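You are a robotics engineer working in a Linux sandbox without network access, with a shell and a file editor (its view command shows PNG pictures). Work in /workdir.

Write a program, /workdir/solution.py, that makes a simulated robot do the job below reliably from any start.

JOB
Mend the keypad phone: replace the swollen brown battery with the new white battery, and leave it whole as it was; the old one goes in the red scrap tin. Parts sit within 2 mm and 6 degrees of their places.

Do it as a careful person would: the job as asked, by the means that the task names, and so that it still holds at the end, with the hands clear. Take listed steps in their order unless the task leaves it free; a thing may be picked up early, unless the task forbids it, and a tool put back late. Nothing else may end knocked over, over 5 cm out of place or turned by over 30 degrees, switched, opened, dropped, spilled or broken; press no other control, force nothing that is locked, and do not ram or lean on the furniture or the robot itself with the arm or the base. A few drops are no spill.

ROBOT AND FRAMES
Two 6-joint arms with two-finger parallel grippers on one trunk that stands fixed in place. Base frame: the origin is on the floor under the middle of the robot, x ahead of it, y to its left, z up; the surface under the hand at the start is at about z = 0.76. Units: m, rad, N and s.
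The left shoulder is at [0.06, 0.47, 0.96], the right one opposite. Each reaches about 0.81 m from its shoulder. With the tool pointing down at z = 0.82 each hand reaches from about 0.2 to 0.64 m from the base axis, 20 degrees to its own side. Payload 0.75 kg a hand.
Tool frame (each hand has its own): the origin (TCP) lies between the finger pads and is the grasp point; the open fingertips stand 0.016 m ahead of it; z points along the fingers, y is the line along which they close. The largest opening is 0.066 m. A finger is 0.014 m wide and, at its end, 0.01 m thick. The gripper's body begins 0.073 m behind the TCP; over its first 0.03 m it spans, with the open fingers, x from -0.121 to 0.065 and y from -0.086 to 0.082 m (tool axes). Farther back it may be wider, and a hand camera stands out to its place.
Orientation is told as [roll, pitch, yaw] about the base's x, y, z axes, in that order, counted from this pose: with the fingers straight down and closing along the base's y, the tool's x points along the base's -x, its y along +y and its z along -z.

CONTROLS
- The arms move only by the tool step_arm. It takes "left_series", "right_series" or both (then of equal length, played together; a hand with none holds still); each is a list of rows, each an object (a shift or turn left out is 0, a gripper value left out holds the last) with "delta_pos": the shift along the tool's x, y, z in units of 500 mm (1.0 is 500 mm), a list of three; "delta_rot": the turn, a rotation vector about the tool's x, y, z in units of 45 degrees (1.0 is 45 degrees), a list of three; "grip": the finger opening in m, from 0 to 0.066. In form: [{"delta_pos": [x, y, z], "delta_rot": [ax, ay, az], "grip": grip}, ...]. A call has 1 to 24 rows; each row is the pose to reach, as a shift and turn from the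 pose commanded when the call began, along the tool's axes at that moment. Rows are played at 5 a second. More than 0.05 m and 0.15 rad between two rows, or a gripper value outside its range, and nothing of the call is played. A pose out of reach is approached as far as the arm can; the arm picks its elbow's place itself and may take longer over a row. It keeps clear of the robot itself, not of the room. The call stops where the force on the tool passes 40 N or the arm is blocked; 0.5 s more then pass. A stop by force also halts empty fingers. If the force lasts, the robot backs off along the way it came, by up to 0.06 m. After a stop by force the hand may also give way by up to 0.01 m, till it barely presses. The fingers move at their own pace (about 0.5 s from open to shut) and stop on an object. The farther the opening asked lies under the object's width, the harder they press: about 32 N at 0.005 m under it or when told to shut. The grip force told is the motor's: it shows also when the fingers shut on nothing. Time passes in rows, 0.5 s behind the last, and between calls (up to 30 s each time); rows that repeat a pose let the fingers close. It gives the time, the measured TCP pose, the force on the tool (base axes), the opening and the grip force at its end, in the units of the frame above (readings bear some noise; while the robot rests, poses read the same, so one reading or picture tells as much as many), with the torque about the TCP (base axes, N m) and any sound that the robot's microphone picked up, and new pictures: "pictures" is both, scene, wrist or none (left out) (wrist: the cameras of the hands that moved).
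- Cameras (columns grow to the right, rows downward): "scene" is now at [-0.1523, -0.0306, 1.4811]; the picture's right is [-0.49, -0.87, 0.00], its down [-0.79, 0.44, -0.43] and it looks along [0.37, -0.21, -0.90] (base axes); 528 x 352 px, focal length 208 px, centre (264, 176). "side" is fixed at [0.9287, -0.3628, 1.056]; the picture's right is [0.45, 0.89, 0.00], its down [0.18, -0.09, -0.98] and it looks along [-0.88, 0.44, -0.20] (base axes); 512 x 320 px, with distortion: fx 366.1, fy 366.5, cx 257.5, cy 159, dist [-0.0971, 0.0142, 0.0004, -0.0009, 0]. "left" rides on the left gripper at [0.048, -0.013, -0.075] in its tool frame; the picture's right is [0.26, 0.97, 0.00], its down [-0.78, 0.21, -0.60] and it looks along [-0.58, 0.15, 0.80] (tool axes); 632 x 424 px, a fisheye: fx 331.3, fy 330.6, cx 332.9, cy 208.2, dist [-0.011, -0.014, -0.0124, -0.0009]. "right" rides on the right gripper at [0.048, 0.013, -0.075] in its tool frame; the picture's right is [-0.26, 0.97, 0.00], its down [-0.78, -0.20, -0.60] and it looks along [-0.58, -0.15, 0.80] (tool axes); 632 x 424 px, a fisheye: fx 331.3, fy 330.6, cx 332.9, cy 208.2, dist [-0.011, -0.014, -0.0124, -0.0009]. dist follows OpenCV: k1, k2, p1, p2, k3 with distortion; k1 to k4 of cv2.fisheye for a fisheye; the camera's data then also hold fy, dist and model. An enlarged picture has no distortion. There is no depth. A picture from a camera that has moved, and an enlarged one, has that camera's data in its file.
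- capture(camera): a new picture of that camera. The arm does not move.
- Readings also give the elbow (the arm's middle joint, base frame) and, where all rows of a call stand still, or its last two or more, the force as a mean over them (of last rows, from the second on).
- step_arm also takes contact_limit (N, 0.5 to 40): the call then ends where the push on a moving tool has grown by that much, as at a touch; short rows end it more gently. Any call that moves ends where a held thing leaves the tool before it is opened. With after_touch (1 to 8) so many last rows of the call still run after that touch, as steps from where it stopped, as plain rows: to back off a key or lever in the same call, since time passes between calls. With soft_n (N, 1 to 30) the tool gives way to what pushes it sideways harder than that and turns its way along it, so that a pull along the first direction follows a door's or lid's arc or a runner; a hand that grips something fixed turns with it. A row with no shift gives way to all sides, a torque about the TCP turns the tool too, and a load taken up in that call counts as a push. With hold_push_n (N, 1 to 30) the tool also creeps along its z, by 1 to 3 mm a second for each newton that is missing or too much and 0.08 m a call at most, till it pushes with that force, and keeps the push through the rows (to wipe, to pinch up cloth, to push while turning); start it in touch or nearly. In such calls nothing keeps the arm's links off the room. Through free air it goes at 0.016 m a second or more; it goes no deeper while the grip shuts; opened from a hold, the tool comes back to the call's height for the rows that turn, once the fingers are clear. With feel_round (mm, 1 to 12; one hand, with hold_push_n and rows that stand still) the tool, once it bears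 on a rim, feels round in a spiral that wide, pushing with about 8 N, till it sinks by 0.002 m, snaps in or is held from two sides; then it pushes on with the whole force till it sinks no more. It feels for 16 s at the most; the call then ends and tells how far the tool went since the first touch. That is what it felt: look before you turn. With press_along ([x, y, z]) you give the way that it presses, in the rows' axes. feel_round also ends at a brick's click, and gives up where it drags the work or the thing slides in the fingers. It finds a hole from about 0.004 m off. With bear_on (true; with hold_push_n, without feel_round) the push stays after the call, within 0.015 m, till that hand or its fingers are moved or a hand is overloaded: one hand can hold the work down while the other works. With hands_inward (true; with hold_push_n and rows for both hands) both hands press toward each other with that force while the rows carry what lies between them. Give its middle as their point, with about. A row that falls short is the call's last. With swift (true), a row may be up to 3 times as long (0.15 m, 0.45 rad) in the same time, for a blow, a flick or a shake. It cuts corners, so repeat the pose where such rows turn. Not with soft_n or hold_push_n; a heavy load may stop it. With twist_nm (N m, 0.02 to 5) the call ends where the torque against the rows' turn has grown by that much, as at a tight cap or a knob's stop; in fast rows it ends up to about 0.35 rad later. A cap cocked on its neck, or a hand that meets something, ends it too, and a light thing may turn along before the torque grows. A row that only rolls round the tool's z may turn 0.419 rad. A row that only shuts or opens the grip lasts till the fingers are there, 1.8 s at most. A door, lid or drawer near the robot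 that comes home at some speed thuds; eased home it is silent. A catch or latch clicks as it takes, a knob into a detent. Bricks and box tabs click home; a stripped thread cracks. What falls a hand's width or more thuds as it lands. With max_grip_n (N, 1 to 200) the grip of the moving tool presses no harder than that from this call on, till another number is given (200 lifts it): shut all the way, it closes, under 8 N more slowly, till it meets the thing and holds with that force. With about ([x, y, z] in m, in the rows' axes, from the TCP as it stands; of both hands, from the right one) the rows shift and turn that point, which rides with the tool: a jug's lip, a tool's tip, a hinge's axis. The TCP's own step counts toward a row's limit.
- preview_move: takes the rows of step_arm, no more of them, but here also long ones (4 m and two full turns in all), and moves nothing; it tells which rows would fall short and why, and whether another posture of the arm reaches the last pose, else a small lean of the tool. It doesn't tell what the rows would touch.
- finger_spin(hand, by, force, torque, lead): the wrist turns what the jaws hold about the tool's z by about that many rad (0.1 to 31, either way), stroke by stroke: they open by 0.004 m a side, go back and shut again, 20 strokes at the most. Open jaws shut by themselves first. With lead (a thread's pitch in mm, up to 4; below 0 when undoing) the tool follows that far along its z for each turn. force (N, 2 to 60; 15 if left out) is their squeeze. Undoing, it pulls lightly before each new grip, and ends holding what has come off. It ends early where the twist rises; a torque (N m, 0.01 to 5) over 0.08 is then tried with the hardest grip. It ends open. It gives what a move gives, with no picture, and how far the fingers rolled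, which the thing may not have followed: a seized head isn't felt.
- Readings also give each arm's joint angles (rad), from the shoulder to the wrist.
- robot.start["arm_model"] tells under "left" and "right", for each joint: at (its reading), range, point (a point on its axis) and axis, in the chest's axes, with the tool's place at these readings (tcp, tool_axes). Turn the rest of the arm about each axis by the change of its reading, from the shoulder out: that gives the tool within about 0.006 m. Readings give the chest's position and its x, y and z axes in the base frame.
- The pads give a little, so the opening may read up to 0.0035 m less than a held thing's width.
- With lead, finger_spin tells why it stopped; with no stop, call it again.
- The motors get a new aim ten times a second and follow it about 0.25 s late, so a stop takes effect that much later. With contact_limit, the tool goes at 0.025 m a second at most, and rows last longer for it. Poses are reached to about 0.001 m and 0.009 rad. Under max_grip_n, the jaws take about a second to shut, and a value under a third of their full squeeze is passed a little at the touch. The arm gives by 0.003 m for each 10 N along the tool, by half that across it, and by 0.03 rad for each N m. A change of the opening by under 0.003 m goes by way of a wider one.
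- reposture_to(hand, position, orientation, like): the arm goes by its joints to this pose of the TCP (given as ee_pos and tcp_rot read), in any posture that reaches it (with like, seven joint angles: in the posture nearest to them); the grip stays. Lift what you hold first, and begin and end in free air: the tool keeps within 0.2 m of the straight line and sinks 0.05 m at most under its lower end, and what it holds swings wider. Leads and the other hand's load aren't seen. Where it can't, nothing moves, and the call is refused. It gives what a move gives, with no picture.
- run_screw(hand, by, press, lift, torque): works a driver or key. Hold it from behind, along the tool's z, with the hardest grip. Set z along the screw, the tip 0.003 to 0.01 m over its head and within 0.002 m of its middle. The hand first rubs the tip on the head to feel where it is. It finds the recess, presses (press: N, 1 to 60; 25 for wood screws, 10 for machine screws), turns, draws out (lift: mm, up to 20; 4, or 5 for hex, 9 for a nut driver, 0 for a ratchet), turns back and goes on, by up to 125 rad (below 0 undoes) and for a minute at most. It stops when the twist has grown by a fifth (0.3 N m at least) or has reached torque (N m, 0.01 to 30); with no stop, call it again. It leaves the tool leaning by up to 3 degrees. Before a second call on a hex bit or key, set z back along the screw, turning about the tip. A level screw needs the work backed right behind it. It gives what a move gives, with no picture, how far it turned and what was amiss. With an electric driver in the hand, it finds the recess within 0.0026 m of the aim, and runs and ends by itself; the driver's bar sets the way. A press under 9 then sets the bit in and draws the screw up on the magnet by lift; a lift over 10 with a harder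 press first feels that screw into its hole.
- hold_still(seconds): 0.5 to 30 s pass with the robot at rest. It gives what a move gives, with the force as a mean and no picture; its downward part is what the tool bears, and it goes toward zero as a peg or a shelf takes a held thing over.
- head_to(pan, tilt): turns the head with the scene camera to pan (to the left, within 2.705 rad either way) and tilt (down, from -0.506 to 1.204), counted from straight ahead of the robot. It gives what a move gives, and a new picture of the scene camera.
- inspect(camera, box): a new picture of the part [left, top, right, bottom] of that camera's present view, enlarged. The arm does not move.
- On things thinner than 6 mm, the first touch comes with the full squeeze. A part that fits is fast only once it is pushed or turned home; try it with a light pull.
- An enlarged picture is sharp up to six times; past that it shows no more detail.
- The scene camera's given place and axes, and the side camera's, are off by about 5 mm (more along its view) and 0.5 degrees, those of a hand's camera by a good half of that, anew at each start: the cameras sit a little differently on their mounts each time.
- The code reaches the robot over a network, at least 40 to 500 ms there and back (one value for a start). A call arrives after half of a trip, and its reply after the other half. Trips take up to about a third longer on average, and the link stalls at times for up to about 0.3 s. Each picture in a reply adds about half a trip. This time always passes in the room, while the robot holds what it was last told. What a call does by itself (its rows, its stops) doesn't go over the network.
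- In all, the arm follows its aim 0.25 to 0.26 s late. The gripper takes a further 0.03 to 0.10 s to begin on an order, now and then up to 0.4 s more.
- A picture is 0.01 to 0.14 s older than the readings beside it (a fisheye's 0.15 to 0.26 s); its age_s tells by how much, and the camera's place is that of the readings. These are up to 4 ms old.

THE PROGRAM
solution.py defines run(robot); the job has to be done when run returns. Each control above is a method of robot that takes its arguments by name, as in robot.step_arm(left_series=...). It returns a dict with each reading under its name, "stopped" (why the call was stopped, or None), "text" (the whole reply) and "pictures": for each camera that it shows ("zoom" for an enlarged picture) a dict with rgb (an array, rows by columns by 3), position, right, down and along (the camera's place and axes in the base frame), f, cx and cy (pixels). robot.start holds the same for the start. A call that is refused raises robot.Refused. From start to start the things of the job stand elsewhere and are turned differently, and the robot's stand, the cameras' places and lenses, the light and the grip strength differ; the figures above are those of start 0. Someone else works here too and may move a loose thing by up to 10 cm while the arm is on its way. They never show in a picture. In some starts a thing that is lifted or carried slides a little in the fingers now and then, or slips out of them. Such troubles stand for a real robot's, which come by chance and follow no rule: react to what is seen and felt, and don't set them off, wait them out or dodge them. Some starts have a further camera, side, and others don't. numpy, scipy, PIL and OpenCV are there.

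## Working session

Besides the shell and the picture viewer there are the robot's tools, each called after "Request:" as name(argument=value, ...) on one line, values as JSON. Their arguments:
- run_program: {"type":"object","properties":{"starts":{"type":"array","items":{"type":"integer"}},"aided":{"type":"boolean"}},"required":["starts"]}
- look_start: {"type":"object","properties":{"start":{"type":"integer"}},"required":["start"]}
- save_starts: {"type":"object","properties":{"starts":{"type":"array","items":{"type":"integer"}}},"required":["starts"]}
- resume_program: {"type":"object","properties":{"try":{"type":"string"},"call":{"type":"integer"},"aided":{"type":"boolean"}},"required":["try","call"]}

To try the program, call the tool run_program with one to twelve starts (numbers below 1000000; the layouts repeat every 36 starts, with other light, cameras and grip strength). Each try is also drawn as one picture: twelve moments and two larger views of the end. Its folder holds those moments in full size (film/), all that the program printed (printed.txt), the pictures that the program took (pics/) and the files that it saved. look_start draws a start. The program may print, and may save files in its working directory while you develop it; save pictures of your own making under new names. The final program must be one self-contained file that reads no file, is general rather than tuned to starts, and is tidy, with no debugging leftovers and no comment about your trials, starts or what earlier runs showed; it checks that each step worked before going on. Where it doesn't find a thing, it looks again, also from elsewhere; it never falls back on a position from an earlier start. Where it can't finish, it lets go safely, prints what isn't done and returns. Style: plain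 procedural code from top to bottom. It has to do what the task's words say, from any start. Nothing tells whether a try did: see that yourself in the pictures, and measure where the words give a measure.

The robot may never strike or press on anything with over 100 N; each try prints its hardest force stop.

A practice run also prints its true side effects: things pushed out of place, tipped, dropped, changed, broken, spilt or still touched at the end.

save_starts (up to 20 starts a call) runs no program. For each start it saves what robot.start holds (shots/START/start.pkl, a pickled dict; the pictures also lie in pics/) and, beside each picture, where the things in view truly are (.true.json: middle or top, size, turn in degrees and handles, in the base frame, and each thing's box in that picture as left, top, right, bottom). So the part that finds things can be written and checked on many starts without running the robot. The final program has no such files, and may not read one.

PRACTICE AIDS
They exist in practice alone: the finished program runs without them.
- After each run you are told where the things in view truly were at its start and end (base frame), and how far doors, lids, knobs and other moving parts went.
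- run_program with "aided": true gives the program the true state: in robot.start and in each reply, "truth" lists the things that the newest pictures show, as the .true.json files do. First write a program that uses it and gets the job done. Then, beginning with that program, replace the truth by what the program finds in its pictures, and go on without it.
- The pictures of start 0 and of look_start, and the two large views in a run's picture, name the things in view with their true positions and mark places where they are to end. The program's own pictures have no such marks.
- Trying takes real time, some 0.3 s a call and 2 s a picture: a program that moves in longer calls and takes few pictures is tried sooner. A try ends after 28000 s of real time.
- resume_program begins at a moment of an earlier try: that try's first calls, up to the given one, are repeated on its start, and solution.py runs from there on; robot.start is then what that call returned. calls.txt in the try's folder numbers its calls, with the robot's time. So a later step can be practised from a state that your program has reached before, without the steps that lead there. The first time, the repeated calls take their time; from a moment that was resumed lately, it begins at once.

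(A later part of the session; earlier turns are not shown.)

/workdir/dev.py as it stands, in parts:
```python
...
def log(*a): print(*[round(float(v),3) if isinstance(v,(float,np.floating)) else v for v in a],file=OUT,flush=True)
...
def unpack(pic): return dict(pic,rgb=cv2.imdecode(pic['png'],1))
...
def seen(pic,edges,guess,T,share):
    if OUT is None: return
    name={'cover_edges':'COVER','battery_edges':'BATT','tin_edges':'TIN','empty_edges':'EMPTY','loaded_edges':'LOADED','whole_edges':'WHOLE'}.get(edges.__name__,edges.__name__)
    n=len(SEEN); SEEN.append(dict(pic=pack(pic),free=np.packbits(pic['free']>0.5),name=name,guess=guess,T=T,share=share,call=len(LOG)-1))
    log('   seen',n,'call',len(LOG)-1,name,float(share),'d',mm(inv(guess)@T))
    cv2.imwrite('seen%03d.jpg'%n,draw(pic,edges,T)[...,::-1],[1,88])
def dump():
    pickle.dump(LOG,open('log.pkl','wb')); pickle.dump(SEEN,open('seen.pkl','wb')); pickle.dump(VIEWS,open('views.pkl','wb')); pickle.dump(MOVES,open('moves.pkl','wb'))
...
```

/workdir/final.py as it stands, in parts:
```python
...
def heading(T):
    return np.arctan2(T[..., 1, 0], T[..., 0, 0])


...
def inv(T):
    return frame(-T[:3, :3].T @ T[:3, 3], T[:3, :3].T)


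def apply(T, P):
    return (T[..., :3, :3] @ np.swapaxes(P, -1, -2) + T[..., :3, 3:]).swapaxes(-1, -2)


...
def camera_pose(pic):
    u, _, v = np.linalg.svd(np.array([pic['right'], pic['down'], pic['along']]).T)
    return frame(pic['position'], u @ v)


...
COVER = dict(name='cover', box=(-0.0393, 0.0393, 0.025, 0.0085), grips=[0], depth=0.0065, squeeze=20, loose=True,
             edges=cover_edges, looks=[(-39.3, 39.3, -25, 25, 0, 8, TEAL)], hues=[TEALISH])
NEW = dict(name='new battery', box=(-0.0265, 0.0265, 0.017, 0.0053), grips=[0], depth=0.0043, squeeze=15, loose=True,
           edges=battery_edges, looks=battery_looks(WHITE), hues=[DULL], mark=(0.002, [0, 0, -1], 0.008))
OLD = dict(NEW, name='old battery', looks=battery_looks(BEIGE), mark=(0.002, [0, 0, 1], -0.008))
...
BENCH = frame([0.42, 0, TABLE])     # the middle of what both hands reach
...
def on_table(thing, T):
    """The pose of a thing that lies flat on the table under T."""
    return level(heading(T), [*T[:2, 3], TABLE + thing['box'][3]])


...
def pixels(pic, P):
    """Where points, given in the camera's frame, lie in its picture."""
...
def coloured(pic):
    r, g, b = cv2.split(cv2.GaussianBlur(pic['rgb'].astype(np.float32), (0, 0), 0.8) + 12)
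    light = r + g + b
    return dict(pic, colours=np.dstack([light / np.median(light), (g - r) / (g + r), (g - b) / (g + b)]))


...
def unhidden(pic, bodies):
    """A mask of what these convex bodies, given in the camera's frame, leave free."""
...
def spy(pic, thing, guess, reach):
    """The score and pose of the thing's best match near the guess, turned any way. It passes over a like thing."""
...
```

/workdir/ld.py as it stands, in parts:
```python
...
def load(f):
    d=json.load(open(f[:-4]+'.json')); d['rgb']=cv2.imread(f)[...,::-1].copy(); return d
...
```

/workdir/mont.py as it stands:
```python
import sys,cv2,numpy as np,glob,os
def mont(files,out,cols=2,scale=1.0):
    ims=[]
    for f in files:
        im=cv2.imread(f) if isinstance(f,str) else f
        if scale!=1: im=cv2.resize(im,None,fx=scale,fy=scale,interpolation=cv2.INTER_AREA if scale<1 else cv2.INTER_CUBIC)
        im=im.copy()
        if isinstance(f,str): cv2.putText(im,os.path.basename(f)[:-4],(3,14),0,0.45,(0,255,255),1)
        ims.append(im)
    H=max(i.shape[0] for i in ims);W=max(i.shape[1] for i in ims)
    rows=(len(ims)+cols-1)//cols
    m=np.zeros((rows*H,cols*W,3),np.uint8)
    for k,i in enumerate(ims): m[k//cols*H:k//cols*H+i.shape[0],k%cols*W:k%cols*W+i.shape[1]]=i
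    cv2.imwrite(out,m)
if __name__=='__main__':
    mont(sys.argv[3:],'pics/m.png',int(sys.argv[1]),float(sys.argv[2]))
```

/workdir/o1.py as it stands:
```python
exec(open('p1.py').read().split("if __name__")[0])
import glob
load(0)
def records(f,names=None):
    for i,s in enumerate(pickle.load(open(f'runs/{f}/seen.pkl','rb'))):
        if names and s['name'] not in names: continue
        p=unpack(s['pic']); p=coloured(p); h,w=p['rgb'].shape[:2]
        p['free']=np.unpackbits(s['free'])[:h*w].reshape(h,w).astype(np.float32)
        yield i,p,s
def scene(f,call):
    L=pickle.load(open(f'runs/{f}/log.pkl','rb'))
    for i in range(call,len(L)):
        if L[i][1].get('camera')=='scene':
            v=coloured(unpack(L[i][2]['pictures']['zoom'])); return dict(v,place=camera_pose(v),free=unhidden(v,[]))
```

```bash
cd /workdir && sed -n '/^scrap_old_battery call 68/,/^scrap_old_battery call 103/p' runs/049_start87/out.txt | grep -v truth; echo ======; sed -n '/^scrap_old_battery call 110/,/^scrap_old_battery call 165/p' runs/049_start88/out.txt | grep -v truth; echo =====;  sed -n '/^scrap_old_battery call 116/,/^scrap_old_battery call 174/p' runs/049_start91/out.txt | grep -v truth
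```

```text
scrap_old_battery call 68
   spy TIN 0.02 0.735 [485.43 -93.85 180.  ]
   spy TIN 0.28 0.732 [484.92 -93.65 180.  ]
   spy WITH_OLD 0.02 0.631 [379.17  40.36  18.38]
   spy EMPTY 0.02 0.635 [377.74  42.07  15.38]
   spy WITH_OLD 0.28 0.631 [379.    39.71  18.  ]
   spy EMPTY 0.28 0.633 [378.55  41.69  15.  ]
   spy OLD 0.02 0.572 [398.    25.39  24.75]
   spy OLD 0.28 passes over 0.641 [498.59   5.   -90.  ]
   spy OLD 0.28 0.568 [397.43  25.3   24.  ]
   spy OLD 0.13 passes over 0.645 [498.21   4.43 -89.25]
   spy OLD 0.13 0.568 [398.04  25.4   24.75]
   spy OLD 0.28 passes over 0.642 [498.59   5.   -90.  ]
   spy OLD 0.28 0.57 [ 265.26 -156.27  -18.  ]
   spy OLD 0.13 passes over 0.691 [491.89   1.58 -95.25]
   spy OLD 0.13 0.483 [389.33  24.61  21.75]
   spy OLD 0.28 passes over 0.689 [491.91   1.96 -93.  ]
   spy OLD 0.28 0.481 [389.34  24.98  21.  ]
   spy OLD 0.13 0.711 [493.45  12.06  87.75]
   spy OLD 0.28 0.711 [493.07  12.15  87.  ]
   plan old battery stop 1.278 left n+0.45 [365.   -60.    87.75] direct 1.54 right n-0.60
   spy OLD 0.035 passes over 0.603 [480.14   4.51 -92.25]
   spy OLD 0.035 0.296 [462.44   7.03 162.75]
   seen 25 call 86 BATT 0.738 d [-9.44 12.79 17.27 -6.91 -1.7  14.39]
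   seen 26 call 86 BATT 0.985 d [ -0.49  12.84 -29.63  -0.38  -0.59  -1.36]
SETBACK the old battery is not where it was
scrap_old_battery call 86
   spy TIN 0.02 0.733 [484.95 -93.66 180.  ]
   spy TIN 0.28 0.732 [484.92 -93.65 180.  ]
   spy WITH_OLD 0.02 0.63 [379.2   40.42  18.38]
   spy EMPTY 0.02 0.636 [377.78  42.08  15.38]
   spy WITH_OLD 0.28 0.631 [379.    39.71  18.  ]
   spy EMPTY 0.28 0.634 [378.39  41.62  18.  ]
   spy OLD 0.02 passes over 0.639 [498.77   5.11 -92.25]
   spy OLD 0.02 0.256 [470.84   7.55   3.75]
   spy OLD 0.28 passes over 0.641 [498.59   5.   -90.  ]
   spy OLD 0.28 0.567 [397.43  25.3   24.  ]
   spy OLD 0.13 passes over 0.634 [498.17   5.07 -89.25]
   spy OLD 0.13 0.564 [397.59  25.98  24.75]
   spy OLD 0.28 passes over 0.637 [498.59   5.   -90.  ]
   spy OLD 0.28 0.563 [397.14  25.93  24.  ]
   spy OLD 0.13 passes over 0.695 [491.71   2.9  -92.25]
   spy OLD 0.13 0.478 [388.84  25.56  21.75]
   spy OLD 0.28 passes over 0.69 [491.98   2.96 -93.  ]
   spy OLD 0.28 passes over 0.454 [355.25  39.42 105.  ]
   spy OLD 0.13 0.723 [492.47  12.61  87.75]
   spy OLD 0.28 0.719 [491.96  13.2   87.  ]
   plan old battery stop 1.58 left n+0.45@16 [365.   -60.    87.75] direct 2.16 right F+0.45
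   spy OLD 0.035 passes over 0.68 [480.8    5.64 -92.25]
   spy OLD 0.035 0.265 [452.36   4.72 -41.25]
   seen 27 call 103 BATT 0.0 d [0. 0. 0. 0. 0. 0.]
   seen 28 call 103 BATT 0.507 d [  4.16  11.02 -11.71  -1.69   0.45  -1.42]
   seen 29 call 103 BATT 0.959 d [  7.44  11.93 -16.22  -0.96 -26.13  -1.58]
SETBACK the old battery is not where it was
scrap_old_battery call 103
======
scrap_old_battery call 110
   spy TIN 0.02 0.762 [ 362. -159.    0.]
   spy TIN 0.28 0.762 [ 361.73 -159.      0.  ]
   spy WITH_OLD 0.02 0.72 [438.48 -23.82  79.26]
   spy EMPTY 0.02 0.868 [439.28 -24.99  79.26]
   spy WITH_OLD 0.28 0.719 [438.45 -23.59  78.  ]
   spy EMPTY 0.28 0.857 [439.22 -24.78  78.  ]
   spy OLD 0.02 0.557 [403.09 -93.31 135.26]
   spy OLD 0.28 passes over 0.729 [367.2  199.96 -12.  ]
   spy OLD 0.28 0.645 [403.6 -93.6 114. ]
   spy OLD 0.13 0.633 [403.79 -93.96 114.26]
   spy OLD 0.28 0.631 [403.6 -93.6 114. ]
   spy OLD 0.13 0.586 [ 363.78 -108.94   90.26]
   spy OLD 0.28 passes over 0.727 [348.21 186.47 -15.  ]
   spy OLD 0.28 0.566 [ 369.54 -100.36 -159.  ]
   spy OLD 0.13 0.722 [ 381.62 -103.03  105.26]
   spy OLD 0.28 0.726 [ 381.35 -103.03  105.  ]
   plan old battery stop 1.441 right n+0.30 [ 500.  -105.  -178.5] direct 0.98 right n+0.30
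   spy OLD 0.035 0.632 [379.2 -93.3  90. ]
   seen 32 call 129 BATT 0.683 d [ -0.17  -0.78 -14.67  -4.03  -3.41  -2.69]
   seen 33 call 129 BATT 0.393 d [ -2.56  26.59  10.     0.8   -1.86 -26.64]
   seen 34 call 129 BATT 1.0 d [  4.31  21.34   9.66  15.01   8.7  -22.07]
SETBACK the old battery lies otherwise than it seemed
scrap_old_battery call 129
   spy TIN 0.02 0.763 [ 362.03 -159.      0.  ]
   spy TIN 0.28 0.763 [ 362.73 -159.      0.  ]
   spy WITH_OLD 0.02 0.722 [438.53 -23.57  79.26]
   spy EMPTY 0.02 0.867 [439.33 -24.74  79.26]
   spy WITH_OLD 0.28 0.72 [438.45 -23.59  78.  ]
   spy EMPTY 0.28 0.857 [439.12 -25.27  81.  ]
   spy OLD 0.02 0.646 [403.92 -93.84 114.74]
   spy OLD 0.28 passes over 0.729 [367.2  199.96 -12.  ]
   spy OLD 0.28 0.644 [404.9  -94.11 111.  ]
   spy OLD 0.13 0.63 [404.43 -94.53 111.74]
   spy OLD 0.28 0.631 [403.6 -93.6 114. ]
   spy OLD 0.13 0.549 [ 362.06 -109.87   87.74]
   spy OLD 0.28 passes over 0.731 [348.2  186.45 -15.  ]
   spy OLD 0.28 0.554 [ 363. -110.   90.]
   spy OLD 0.13 0.717 [ 381.72 -103.63  105.74]
   spy OLD 0.28 0.718 [ 381.6  -103.98  105.  ]
   plan old battery stop 1.578 right n+0.15@16 [290.   -60.   114.74] direct 1.37 right F-0.30
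   spy OLD 0.035 0.551 [ 378.2  -100.51   84.74]
   seen 35 call 147 BATT 0.535 d [ 0.99  0.14  3.68  8.85  2.81 -1.56]
   seen 36 call 147 BATT 0.545 d [  2.3   25.56  -9.5   -7.81   8.16 -22.19]
   seen 37 call 147 BATT 0.606 d [ -1.36  25.65   0.24  16.36 -14.36 156.68]
   seen 38 call 147 BATT 0.521 d [ 15.12  21.19   0.72  -5.96  25.79 162.15]
SETBACK the old battery is not where it was
scrap_old_battery call 147
   spy TIN 0.02 0.762 [ 362.24 -159.      0.  ]
   spy TIN 0.28 0.762 [ 362.73 -159.      0.  ]
   spy WITH_OLD 0.02 0.721 [438.58 -23.31  79.26]
   spy EMPTY 0.02 0.865 [439.19 -25.46  79.26]
   spy WITH_OLD 0.28 0.72 [438.45 -23.59  78.  ]
   spy EMPTY 0.28 0.857 [439.12 -25.27  81.  ]
   spy OLD 0.02 0.647 [403.92 -93.84 114.74]
   spy OLD 0.28 passes over 0.728 [367.2  199.96 -12.  ]
   spy OLD 0.28 0.645 [403.6 -93.6 114. ]
   spy OLD 0.13 0.629 [403.89 -93.85 111.74]
   spy OLD 0.28 0.628 [403.6 -93.6 114. ]
   spy OLD 0.13 0.516 [ 362.39 -104.17 -161.26]
   spy OLD 0.28 passes over 0.72 [348.44 187.42 -15.  ]
   spy OLD 0.28 0.536 [ 364. -109.   90.]
   spy OLD 0.13 0.717 [ 380.37 -104.07  105.74]
   spy OLD 0.28 0.722 [ 380.39 -103.3   105.  ]
   plan old battery stop 1.681 right n+0.15@16 [290.   -60.   114.74] direct 1.51 right n+0.30
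   spy OLD 0.035 0.627 [378.63 -92.87  93.74]
   seen 39 call 165 BATT 0.696 d [  0.32  -0.89 -14.44  -2.63   0.82  -6.87]
   seen 40 call 165 BATT 0.443 d [ -3.75  27.29  22.2    1.69   9.37 -27.78]
   seen 41 call 165 BATT 1.0 d [  5.27  21.22  10.13  15.42   8.54 -22.77]
SETBACK the old battery lies otherwise than it seemed
scrap_old_battery call 165
=====
scrap_old_battery call 116
   spy TIN 0.02 0.74 [484.53 -95.98  -3.  ]
   spy TIN 0.28 0.738 [484.51 -95.98  -3.  ]
   spy WITH_OLD 0.02 0.691 [366.92 -21.02  98.52]
   spy EMPTY 0.02 0.823 [368.2  -22.85  98.52]
   spy WITH_OLD 0.28 0.689 [367.11 -20.39  99.  ]
   spy EMPTY 0.28 0.82 [368.93 -22.16  99.  ]
   spy OLD 0.02 passes over 0.436 [373.46 -25.47  80.1 ]
   spy OLD 0.02 0.473 [393.37 -50.81 173.1 ]
   spy OLD 0.28 passes over 0.668 [ 309.68 -125.76 -126.  ]
   spy OLD 0.28 passes over 0.498 [368.85 -23.09  99.  ]
   spy OLD 0.13 passes over 0.684 [ 308.83 -127.5  -126.9 ]
   spy OLD 0.13 passes over 0.5 [368.82 -22.44  98.1 ]
   spy OLD 0.28 passes over 0.662 [ 309.68 -125.76 -126.  ]
   spy OLD 0.28 0.614 [ 330.37 -239.      0.  ]
   spy OLD 0.13 passes over 0.484 [368.51 -26.7   92.1 ]
   spy OLD 0.13 0.398 [364.46   8.08   8.1 ]
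   spy OLD 0.28 passes over 0.468 [368.46 -27.27  87.  ]
   spy OLD 0.28 0.474 [366.99  -9.05  12.  ]
   spy OLD 0.13 passes over 0.686 [ 326.59 -108.46 -129.9 ]
   spy OLD 0.13 0.546 [429.03 -45.75  74.1 ]
   spy OLD 0.28 passes over 0.673 [ 327.62 -108.37 -129.  ]
   spy OLD 0.28 0.551 [429.57 -45.43  75.  ]
   plan old battery stop 3.064 right F-0.00 [ 380. -165.  -90.] direct 2.73 right n-0.15
   spy OLD 0.035 passes over 0.331 [ 293.56 -239.49  180.  ]
   spy OLD 0.035 passes over 0.378 [ 342.8  -275.19  -90.  ]
   seen 37 call 135 BATT 0.266 d [ 14.01   1.57   2.69  13.7   15.48 177.57]
   seen 38 call 135 BATT 0.273 d [  21.39    4.51   -8.97    2.55    6.36 -179.41]
   seen 39 call 135 BATT 0.295 d [ 28.11   0.39   1.06   0.22   3.78 173.79]
   seen 40 call 135 BATT 0.32 d [  24.38    3.22    5.14    7.1    41.44 -165.71]
SETBACK the old battery is not where it was
scrap_old_battery call 135
   spy TIN 0.02 0.741 [484.88 -96.    -3.  ]
   spy TIN 0.28 0.738 [484.51 -95.98  -3.  ]
   spy WITH_OLD 0.02 0.691 [366.83 -20.43  98.52]
   spy EMPTY 0.02 0.823 [368.11 -22.26  98.52]
   spy WITH_OLD 0.28 0.689 [367.11 -20.39  99.  ]
   spy EMPTY 0.28 0.82 [368.93 -22.16  99.  ]
   spy OLD 0.02 0.35 [ 340.95 -247.55  105.  ]
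   spy OLD 0.28 passes over 0.669 [ 310.06 -126.15 -129.  ]
   spy OLD 0.28 passes over 0.499 [368.85 -23.09  99.  ]
   spy OLD 0.13 passes over 0.679 [ 308.96 -127.9  -126.  ]
   spy OLD 0.13 0.383 [ 251.53 -150.69  177.  ]
   spy OLD 0.28 passes over 0.66 [ 309.68 -125.76 -126.  ]
   spy OLD 0.28 0.564 [370. -34.  90.]
   spy OLD 0.13 0.228 [ 347.9  -105.47 -114.  ]
   spy OLD 0.28 passes over 0.469 [367.89 -27.12  84.  ]
   spy OLD 0.28 0.481 [366.84  -8.06  12.  ]
   spy OLD 0.13 passes over 0.697 [ 325.96 -109.63 -129.  ]
   spy OLD 0.13 0.497 [ 415.37 -227.     90.  ]
   spy OLD 0.28 passes over 0.697 [ 326.08 -109.73 -129.  ]
   spy OLD 0.28 0.541 [429.29 -46.45  75.  ]
   plan old battery stop 1.667 left n+0.30 [290. -45.  45.] direct 1.39 right F+0.15
   spy OLD 0.035 passes over 0.439 [374.44  -9.98  99.  ]
   spy OLD 0.035 0.575 [403.63 -54.73  99.  ]
   seen 41 call 153 BATT 0.84 d [  0.8   -5.83   5.8   18.99  -4.44 -17.98]
   seen 42 call 155 BATT 0.696 d [-1.   -3.28 -4.77  0.42  0.49 -1.34]
   seen 43 call 155 BATT 0.818 d [-1.24 -3.18 -6.01  2.01  2.06 -1.59]
   close right 0.028 [-2.63  1.15  5.11  0.57  0.01  1.12]
   seen 44 call 157 BATT 0.688 d [-0.95  0.88 -0.68  0.58  0.66 -0.13]
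   seen 45 call 157 BATT 0.833 d [-1.1   0.95 -1.35  1.45  1.53 -0.2 ]
   close right 0.014 [ 0.21  1.31  0.19  0.33 -0.6   0.12]
   seen 46 call 159 BATT 0.681 d [ 0.16  0.72 -0.68  0.42  0.32  0.04]
   seen 47 call 159 BATT 0.819 d [ 0.06  0.77 -1.14  1.07  0.9   0.  ]
   close right 0 [ 5.12  0.52  9.1   0.91 -0.97 -0.44]
SETBACK the fingers do not get down to the old battery
scrap_old_battery call 159
   spy TIN 0.02 0.737 [484.46 -96.5   -3.  ]
   spy TIN 0.28 0.735 [484.51 -95.98  -3.  ]
   spy WITH_OLD 0.02 0.69 [366.89 -20.83  98.52]
   spy EMPTY 0.02 0.823 [368.17 -22.66  98.52]
   spy WITH_OLD 0.28 0.688 [367.11 -20.39  99.  ]
   spy EMPTY 0.28 0.82 [368.93 -22.16  99.  ]
   spy OLD 0.02 0.444 [410.37 -64.71  64.76]
   spy OLD 0.28 passes over 0.667 [ 309.68 -125.76 -126.  ]
   spy OLD 0.28 passes over 0.498 [368.85 -23.09  99.  ]
   spy OLD 0.13 passes over 0.671 [ 309.31 -126.14 -127.24]
   spy OLD 0.13 passes over 0.513 [368.59 -28.82 -79.24]
   spy OLD 0.28 passes over 0.659 [ 309.68 -125.76 -126.  ]
   spy OLD 0.28 passes over 0.477 [367.86 -23.25  99.  ]
   spy OLD 0.13 passes over 0.413 [367.14 -29.22  85.76]
   spy OLD 0.13 passes over 0.32 [359.94  11.96 178.76]
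   spy OLD 0.28 passes over 0.516 [374.8  -46.28  15.  ]
   spy OLD 0.28 0.531 [ 368.89  -24.2  -174.  ]
   spy OLD 0.13 passes over 0.696 [ 326.31 -109.08 -130.24]
   spy OLD 0.13 0.542 [392.62 -15.82  82.76]
   spy OLD 0.28 passes over 0.698 [ 326.1  -109.73 -129.  ]
   spy OLD 0.28 0.543 [391.98 -16.49  84.  ]
SETBACK the old battery is not to be seen
scrap_old_battery call 174
```

```bash
cd /workdir && cat > sv.py <<'E'
# last scene zoom of each run, cropped round the old battery
exec(open('o1.py').read())
from mont import mont
ims=[]
for f in sys.argv[2:]:
    L=pickle.load(open(f'runs/{f}/log.pkl','rb'))
    i=[i for i in range(len(L)) if L[i][1].get('camera')=='scene'][-2]
    v=scene(f,i); t=[t for t in L[i][2]['truth'] if t['name']==sys.argv[1]][0]
    u=pixels(v,apply(inv(v['place']),np.array([t['centre']])))[0].astype(int); r=110
    im=cv2.copyMakeBorder(v['rgb'],r,r,r,r,0)[u[1]:u[1]+2*r,u[0]:u[0]+2*r,::-1]
    ims.append(cv2.resize(im,None,fx=2,fy=2,interpolation=cv2.INTER_CUBIC)); print(v['rgb'].shape)
mont(ims,'pics/m.png',4)
E
export OMP_NUM_THREADS=1; python3 sv.py 'swollen brown battery' 049_start84 049_start87 049_start88 049_start91
```

```text
(352, 528, 3)
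(352, 528, 3)
(352, 528, 3)
(352, 528, 3)
```

View /workdir/pics/m.png

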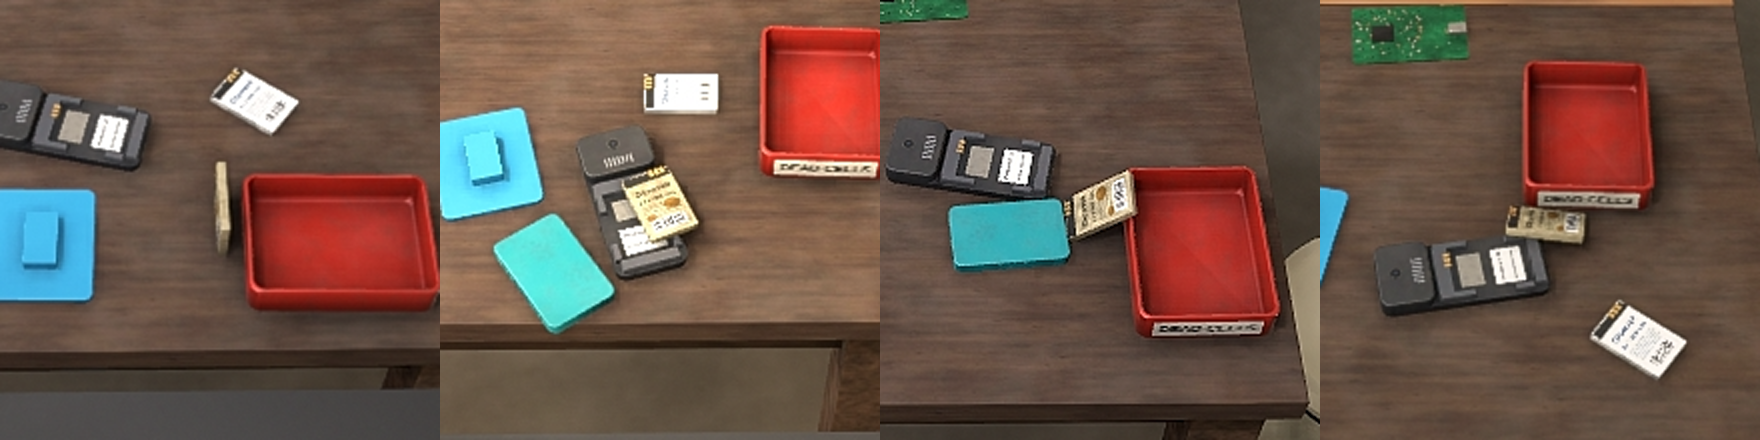

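```bash
cd /workdir && cat > d1.py <<'E'
# dataset: scene views in which a loose part lies in an odd pose
exec(open('o1.py').read())
N={'teal battery cover':'cover','new white battery':'new battery','swollen brown battery':'old battery'}
D=[]
for f in sorted(glob.glob('runs/0[345]*_start*')):
    if not os.path.exists(f+'/views.pkl') or not os.path.exists(f+'/log.pkl'): continue
    try: L=pickle.load(open(f+'/log.pkl','rb')); V=pickle.load(open(f+'/views.pkl','rb'))
    except Exception as e: continue
    prev={}
    for call,places in V:
        tr={t['name']:t for t in L[call][2].get('truth',[])}
        for n,name in N.items():
            if n not in tr or name not in places or 'black keypad phone' not in tr or 'red scrap tin' not in tr: continue
            t=tr[n]; c=np.array(t['centre']); p=tr['black keypad phone']
            a=np.radians(p['yaw']+90); home=np.array(p['centre'][:2])-0.0193*np.array([np.cos(a),np.sin(a)])
            if np.linalg.norm(c[:2]-home)<0.003 and t['tilt']<3: continue
            if np.linalg.norm(c[:2]-tr['red scrap tin']['centre'][:2])<0.03 and c[2]<0.77: continue
            odd=t['tilt']>4 or c[2]>0.767
            if name in prev and np.linalg.norm(prev[name]-c)<0.003: continue
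            prev[name]=c
            D.append(dict(run=f[5:],call=call,name=name,truth=t,places=places,odd=odd,pic=L[call][2]['pictures']['zoom'],all=tr))
            if odd: print(len(D)-1,f[5:],call,name,c,(t['yaw']+270)%360-180,t['tilt'],'last %.0f'%(1000*np.linalg.norm(places[name][:2,3]-c[:2])))
pickle.dump(D,open('odd.pkl','wb')); print(len(D),sum(d['odd'] for d in D))
E
export OMP_NUM_THREADS=1; time python3 d1.py
```

```text
Traceback (most recent call last):
  File "/workdir/d1.py", line 6, in <module>
    if not os.path.exists(f+'/views.pkl') or not os.path.exists(f+'/log.pkl'): continue
           ^^
NameError: name 'os' is not defined. Did you forget to import 'os'?

real	0m0.451s
user	0m0.290s
sys	0m0.050s
```

```bash
cd /workdir && sed -i '2a import os' d1.py; export OMP_NUM_THREADS=1; time python3 d1.py
```

```text
38 032_start5 224 new battery [ 0.38 -0.11  0.77] 9.0 13 last 3
39 032_start5 251 new battery [ 0.4  -0.12  0.76] 168.0 180 last 40
40 033_start12 78 cover [ 0.51 -0.05  0.78] 35.0 6 last 14
48 033_start2 71 cover [ 0.28 -0.07  0.77] -82.0 15 last 9
50 033_start3 82 new battery [0.53 0.11 0.77] 39.0 8 last 4
52 033_start4 103 new battery [0.38 0.14 0.77] 74.0 6 last 5
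55 033_start6 101 new battery [0.38 0.06 0.77] -6.0 7 last 9
65 034_start3 89 new battery [0.53 0.11 0.77] 39.0 8 last 4
67 034_start4 106 new battery [0.38 0.14 0.77] 74.0 6 last 5
72 035_start11 108 new battery [0.42 0.15 0.77] 144.0 5 last 8
74 035_start14 112 new battery [0.54 0.12 0.77] 105.0 5 last 6
82 035_start7 86 new battery [0.43 0.11 0.77] 93.0 8 last 7
87 035_start9 125 new battery [0.43 0.09 0.77] -57.0 10 last 14
97 036_start23 188 cover [ 0.52 -0.21  0.77] 119.0 3 last 2
98 036_start23 228 cover [0.44 0.   0.77] -154.0 3 last 3
99 036_start23 265 cover [ 0.5  -0.21  0.77] -176.0 3 last 1
109 036_start26 101 new battery [0.3  0.05 0.77] -5.0 16 last 8
113 036_start28 105 new battery [0.41 0.07 0.77] -155.0 6 last 11
114 036_start28 127 new battery [0.4  0.07 0.77] -148.0 7 last 16
119 037_start13 122 old battery [0.4  0.01 0.77] 50.0 0 last 44
124 037_start14 73 new battery [0.54 0.12 0.77] 105.0 5 last 7
134 037_start26 91 new battery [0.3  0.05 0.77] -5.0 16 last 8
140 037_start30 98 new battery [0.39 0.13 0.77] -106.0 8 last 6
141 037_start30 130 new battery [0.34 0.03 0.78] 138.0 0 last 15
146 037_start31 96 new battery [0.5  0.06 0.77] 137.0 12 last 18
156 037_start35 87 new battery [0.34 0.13 0.77] -127.0 15 last 13
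186 041_start38 130 new battery [0.37 0.11 0.77] 67.0 5 last 11
187 041_start38 153 new battery [0.37 0.06 0.77] 38.0 9 last 13
190 041_start39 153 cover [ 0.46 -0.03  0.77] -14.0 15 last 5
192 041_start41 70 cover [ 0.34 -0.08  0.77] -36.0 15 last 4
197 041_start43 101 new battery [0.41 0.08 0.77] 67.0 27 last 12
200 041_start43 200 cover [0.38 0.04 0.77] 40.0 15 last 4
203 041_start44 93 old battery [ 0.38 -0.06  0.78] -100.0 34 last 11
205 041_start45 45 cover [ 0.36 -0.03  0.77] 12.0 15 last 4
207 041_start45 95 old battery [ 0.35 -0.1   0.78] -79.0 34 last 20
210 041_start46 88 old battery [ 0.37 -0.05  0.77] 79.0 0 last 6
212 041_start48 62 cover [ 0.43 -0.01  0.77] 74.0 14 last 9
213 041_start48 96 cover [0.39 0.04 0.77] 86.0 21 last 21
214 041_start48 277 cover [0.39 0.04 0.77] 87.0 23 last 4
216 041_start51 109 new battery [0.4  0.01 0.77] 36.0 18 last 20
220 041_start52 118 old battery [ 0.35 -0.13  0.78] 91.0 32 last 11
225 041_start53 107 old battery [ 0.45 -0.2   0.77] 80.0 14 last 46
227 041_start53 225 cover [ 0.43 -0.15  0.77] 120.0 6 last 1
232 041_start55 237 cover [0.37 0.01 0.77] -103.0 3 last 7
234 044_start48 5 cover [0.39 0.03 0.77] 83.0 22 last 10
235 044_start48 20 cover [0.39 0.07 0.77] 91.0 20 last 6
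236 044_start48 48 cover [0.37 0.12 0.77] 94.0 18 last 3
241 046_start50 85 old battery [ 0.45 -0.18  0.78] -129.0 28 last 25
248 046_start54 184 old battery [ 0.38 -0.12  0.78] 87.0 28 last 5
249 046_start54 218 new battery [0.42 0.16 0.77] -60.0 6 last 2
257 046_start58 72 old battery [ 0.36 -0.04  0.77] -16.0 5 last 31
262 046_start58 216 new battery [ 0.37 -0.02  0.77] 3.0 0 last 2
266 046_start59 87 old battery [ 0.38 -0.15  0.78] 97.0 33 last 25
268 046_start59 290 cover [ 0.47 -0.12  0.77] 88.0 13 last 4
274 046_start60 206 cover [ 0.34 -0.02  0.77] -14.0 15 last 6
285 046_start64 66 cover [0.45 0.09 0.77] -19.0 7 last 2
289 046_start64 190 new battery [0.41 0.07 0.77] -155.0 6 last 9
292 046_start65 156 new battery [ 0.42 -0.07  0.77] 76.0 0 last 9
293 046_start67 72 cover [0.36 0.01 0.77] 17.0 14 last 24
295 046_start67 127 old battery [ 0.39 -0.07  0.77] -40.0 9 last 14
299 046_start68 72 old battery [ 0.35 -0.01  0.78] -53.0 10 last 15
300 046_start68 111 old battery [ 0.39 -0.03  0.78] -62.0 0 last 4
301 046_start68 132 old battery [ 0.38 -0.04  0.78] -54.0 0 last 2
303 047_start65 5 new battery [ 0.42 -0.07  0.77] 77.0 0 last 7
309 048_start50 242 cover [ 0.4  -0.03  0.77] -88.0 18 last 8
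310 048_start50 320 cover [ 0.4  -0.03  0.77] -90.0 18 last 36
311 048_start50 352 cover [ 0.4  -0.02  0.77] -90.0 18 last 32
325 048_start73 166 cover [0.36 0.09 0.77] 26.0 15 last 14
332 048_start74 166 new battery [ 0.36 -0.03  0.77] -25.0 7 last 2
334 048_start74 215 new battery [ 0.32 -0.03  0.77] -11.0 16 last 14
337 048_start75 117 new battery [0.42 0.01 0.77] -30.0 0 last 23
338 048_start75 154 new battery [ 0.38 -0.01  0.77] -16.0 14 last 4
342 048_start76 117 new battery [0.38 0.13 0.77] 74.0 5 last 2
343 048_start76 138 new battery [0.39 0.05 0.78] 84.0 0 last 4
348 048_start77 93 old battery [ 0.44 -0.14  0.79] -60.0 0 last 16
349 048_start78 72 cover [ 0.41 -0.01  0.77] -27.0 15 last 15
350 048_start78 106 cover [ 0.38 -0.01  0.77] -3.0 13 last 3
354 048_start79 50 cover [0.37 0.03 0.77] 51.0 15 last 5
357 048_start79 171 cover [0.35 0.   0.77] 63.0 15 last 7
360 048_start80 159 cover [0.33 0.03 0.77] -24.0 15 last 11
365 049_start50 121 new battery [0.44 0.03 0.77] 91.0 0 last 2
372 049_start83 98 cover [0.32 0.07 0.77] 96.0 19 last 13
376 049_start84 124 old battery [ 0.34 -0.07  0.78] 0.0 90 last 15
378 049_start86 46 cover [ 0.41 -0.03  0.77] -27.0 8 last 6
386 049_start87 74 old battery [0.37 0.02 0.77] 24.0 0 last 4
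388 049_start88 87 old battery [ 0.39 -0.08  0.77] 95.0 13 last 15
389 049_start88 116 old battery [ 0.38 -0.1   0.78] 91.0 38 last 11
394 049_start89 221 cover [ 0.39 -0.17  0.77] 120.0 15 last 2
396 049_start90 67 cover [0.3  0.06 0.78] 90.0 12 last 11
399 049_start90 188 cover [0.33 0.05 0.78] 102.0 11 last 7
401 049_start91 66 cover [0.33 0.04 0.77] 90.0 19 last 1
403 049_start91 122 old battery [ 0.41 -0.06  0.77] 82.0 24 last 36
404 92
real	0m20.976s
user	0m5.117s
sys	0m12.962s
```

```bash
cd /workdir && mkdir -p old/v10 && cp a_*.py old/v10/ && cat sub.py && cat > d2.py <<'E'
# scene: flat scores near the last place and over the bench, for the true part and for the best false match
exec(open('o1.py').read())
TH={'cover':COVER,'new battery':NEW,'old battery':OLD}
D=pickle.load(open('odd.pkl','rb'))
for i,d in enumerate(D):
    if not d['odd']: continue
    v=coloured(unpack(d['pic'])); v=dict(v,place=camera_pose(v),free=unhidden(v,[]))
    th=TH[d['name']]; last=d['places'][d['name']]; t=d['truth']
    o=[]
    for T,r in((last,0.04),(BENCH,0.28)):
        s,F=spy(v,th,on_table(th,T),r); e=np.linalg.norm(F[:2,3]-t['centre'][:2])*1000
        o.append('%.2f e%3.0f dl%3.0f y%4.0f'%(s,e,1000*np.linalg.norm(F[:2,3]-last[:2,3]),(np.degrees(heading(F))-t['yaw']-90+90)%180-90))
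    if float(o[1][:4])<0.72 or int(o[1][6:9])>30: print(i,d['run'],d['name'],t['tilt'],'|',' | '.join(o))
E
export OMP_NUM_THREADS=1; time python3 d2.py | grep -v "^   spy"
```

```text
def sub(f,a,b):
    s=open(f).read(); assert s.count(a)>=1,(f,a); open(f,'w').write(s.replace(a,b))
def cut(f,a,b,new):
    s=open(f).read(); i=s.index(a); j=s.index(b,i); open(f,'w').write(s[:i]+new+s[j:])
119 037_start13 old battery 0 | 0.44 e 13 dl 46 y  87 | 0.57 e 22 dl 52 y  -2
197 041_start43 new battery 27 | 0.69 e  7 dl 14 y   2 | 0.69 e  7 dl 13 y   2
203 041_start44 old battery 34 | 0.64 e  8 dl 17 y  23 | 0.64 e  8 dl 17 y  25
207 041_start45 old battery 34 | 0.64 e 10 dl 14 y  19 | 0.64 e 10 dl 14 y  19
210 041_start46 old battery 0 | 0.64 e 12 dl 17 y  -1 | 0.64 e 12 dl 17 y  -1
220 041_start52 old battery 32 | 0.58 e 17 dl  7 y -11 | 0.00 e152 dl152 y  89
225 041_start53 old battery 14 | 0.60 e 16 dl 31 y -12 | 0.60 e 16 dl 31 y -11
241 046_start50 old battery 28 | 0.59 e 31 dl 32 y -12 | 0.59 e 31 dl 33 y -12
248 046_start54 old battery 28 | 0.58 e 11 dl 13 y -19 | 0.00 e124 dl129 y -87
257 046_start58 old battery 5 | 0.57 e 17 dl 17 y  -0 | 0.57 e 17 dl 17 y  -2
266 046_start59 old battery 33 | 0.69 e  5 dl 28 y  15 | 0.69 e  4 dl 27 y  17
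289 046_start64 new battery 6 | 0.65 e  6 dl  2 y  89 | 0.65 e  6 dl  3 y  89
292 046_start65 new battery 0 | 0.66 e 16 dl  7 y  -3 | 0.67 e 17 dl  8 y  -1
295 046_start67 old battery 9 | 0.57 e 11 dl  8 y  11 | 0.00 e 74 dl 78 y  40
299 046_start68 old battery 10 | 0.56 e 14 dl 22 y   1 | 0.56 e 14 dl 22 y   2
300 046_start68 old battery 0 | 0.70 e 15 dl 19 y  -2 | 0.70 e 16 dl 19 y  -1
301 046_start68 old battery 0 | 0.70 e 15 dl 15 y  -1 | 0.69 e 14 dl 15 y   0
303 047_start65 new battery 0 | 0.67 e 16 dl 10 y  -1 | 0.67 e 16 dl  9 y  -2
338 048_start75 new battery 14 | 0.69 e 15 dl 18 y   3 | 0.69 e 14 dl 17 y   1
376 049_start84 old battery 90 | 0.31 e 31 dl 37 y  -4 | 0.00 e110 dl119 y   0
386 049_start87 old battery 0 | 0.57 e 24 dl 25 y   1 | 0.57 e 23 dl 24 y   0
388 049_start88 old battery 13 | 0.67 e 19 dl 17 y  -5 | 0.67 e 19 dl 16 y  -5
389 049_start88 old battery 38 | 0.65 e 24 dl 28 y  23 | 0.64 e 24 dl 28 y  23
403 049_start91 old battery 24 | 0.47 e  1 dl 37 y  25 | 0.00 e 62 dl 40 y -82
real	3m4.797s
user	2m57.250s
sys	0m2.998s
```

```bash
cd /workdir && cat > d3.py <<'E'
# dataset: a hand's first look at a loose part in an odd pose
exec(open('o1.py').read())
import os
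D=pickle.load(open('odd.pkl','rb')); N={'cover':'teal battery cover','new battery':'new white battery','old battery':'swollen brown battery'}
H=[]
for f in sorted({d['run'] for d in D if d['odd']}):
    L=pickle.load(open(f'runs/{f}/log.pkl','rb')); S=pickle.load(open(f'runs/{f}/seen.pkl','rb')); done=set(); count={}
    for s in S:
        if s['name'] not in('BATT','COVER') or s['call'] in done: continue
        done.add(s['call']); n,k,o,c=L[s['call']]
        h=c[k['camera']]
        if h['load']: continue
        place=s['pic']['place']; tr={t['name']:t for t in o.get('truth',[])}
        if h['pose'][2,3]-s['guess'][2,3]<0.04: continue
        best=None
        for name,tn in N.items():
            if tn in tr and (name=='cover')==(s['name']=='COVER'):
                e=np.linalg.norm(np.array(tr[tn]['centre'][:2])-s['guess'][:2,3])
                if e<0.06 and (best is None or e<best[0]): best=(e,name,tr[tn])
        if best is None: continue
        e,name,t=best
        if not(t['tilt']>8 or (t['centre'][2]>0.767 and name!='cover')): continue
        key=(name,tuple(np.round(t['centre'],2))); count[key]=count.get(key,0)+1
        if count[key]>6: continue
        last=[x for x in S if x['call']==s['call']]
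        H.append(dict(run=f,call=s['call'],name=name,truth=t,s=s,share=max(x['share'] for x in last),hand=h))
pickle.dump(H,open('oddh.pkl','wb'))
print(len(H))
for i,h in enumerate(H):
    if h['share']<0.85: print(i,h['run'],h['call'],h['name'],h['truth']['centre'],h['truth']['tilt'],'%.2f'%h['share'])
E
export OMP_NUM_THREADS=1; time python3 d3.py
```

```text
Traceback (most recent call last):
  File "/workdir/d3.py", line 7, in <module>
    L=pickle.load(open(f'runs/{f}/log.pkl','rb')); S=pickle.load(open(f'runs/{f}/seen.pkl','rb')); done=set(); count={}
                                                                 ~~~~^^^^^^^^^^^^^^^^^^^^^^^^^^^
FileNotFoundError: [Errno 2] No such file or directory: 'runs/032_start5/seen.pkl'

real	0m0.763s
user	0m0.327s
sys	0m0.201s
```

```bash
cd /workdir && sed -i "s/^    L=pickle.load(open(f'runs\/{f}\/log.pkl','rb')); S=/    if not os.path.exists(f'runs\/{f}\/seen.pkl'): continue\n&/" d3.py; export OMP_NUM_THREADS=1; time python3 d3.py; df -h . | tail -1
```

```text
62
0 044_start48 7 cover [0.386, 0.034, 0.773] 22 0.80
3 044_start48 50 cover [0.369, 0.116, 0.772] 18 0.82
4 046_start50 116 old battery [0.452, -0.185, 0.778] 28 0.57
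5 046_start50 133 old battery [0.452, -0.185, 0.778] 28 0.57
6 046_start50 150 old battery [0.452, -0.185, 0.778] 28 0.53
11 048_start50 259 cover [0.401, -0.028, 0.772] 18 0.85
31 048_start77 95 old battery [0.437, -0.139, 0.791] 0 0.72
32 048_start77 102 old battery [0.437, -0.139, 0.791] 0 0.63
33 048_start77 109 old battery [0.437, -0.139, 0.791] 0 0.52
34 048_start77 116 old battery [0.437, -0.139, 0.791] 0 0.66
35 048_start77 123 old battery [0.437, -0.139, 0.791] 0 0.60
36 048_start77 131 old battery [0.437, -0.139, 0.791] 0 0.79
43 048_start79 173 cover [0.349, 0.004, 0.77] 15 0.79
47 049_start83 107 cover [0.319, 0.071, 0.772] 19 0.80
50 049_start88 147 old battery [0.38, -0.095, 0.778] 38 0.61
52 049_start88 183 old battery [0.38, -0.095, 0.778] 38 0.68
60 049_start91 75 cover [0.333, 0.041, 0.772] 19 0.80
61 049_start91 153 old battery [0.407, -0.061, 0.769] 24 0.84
/dev/vda        252G  7.2G   75G   9% /
real	0m15.260s
user	0m1.767s
sys	0m11.070s
```

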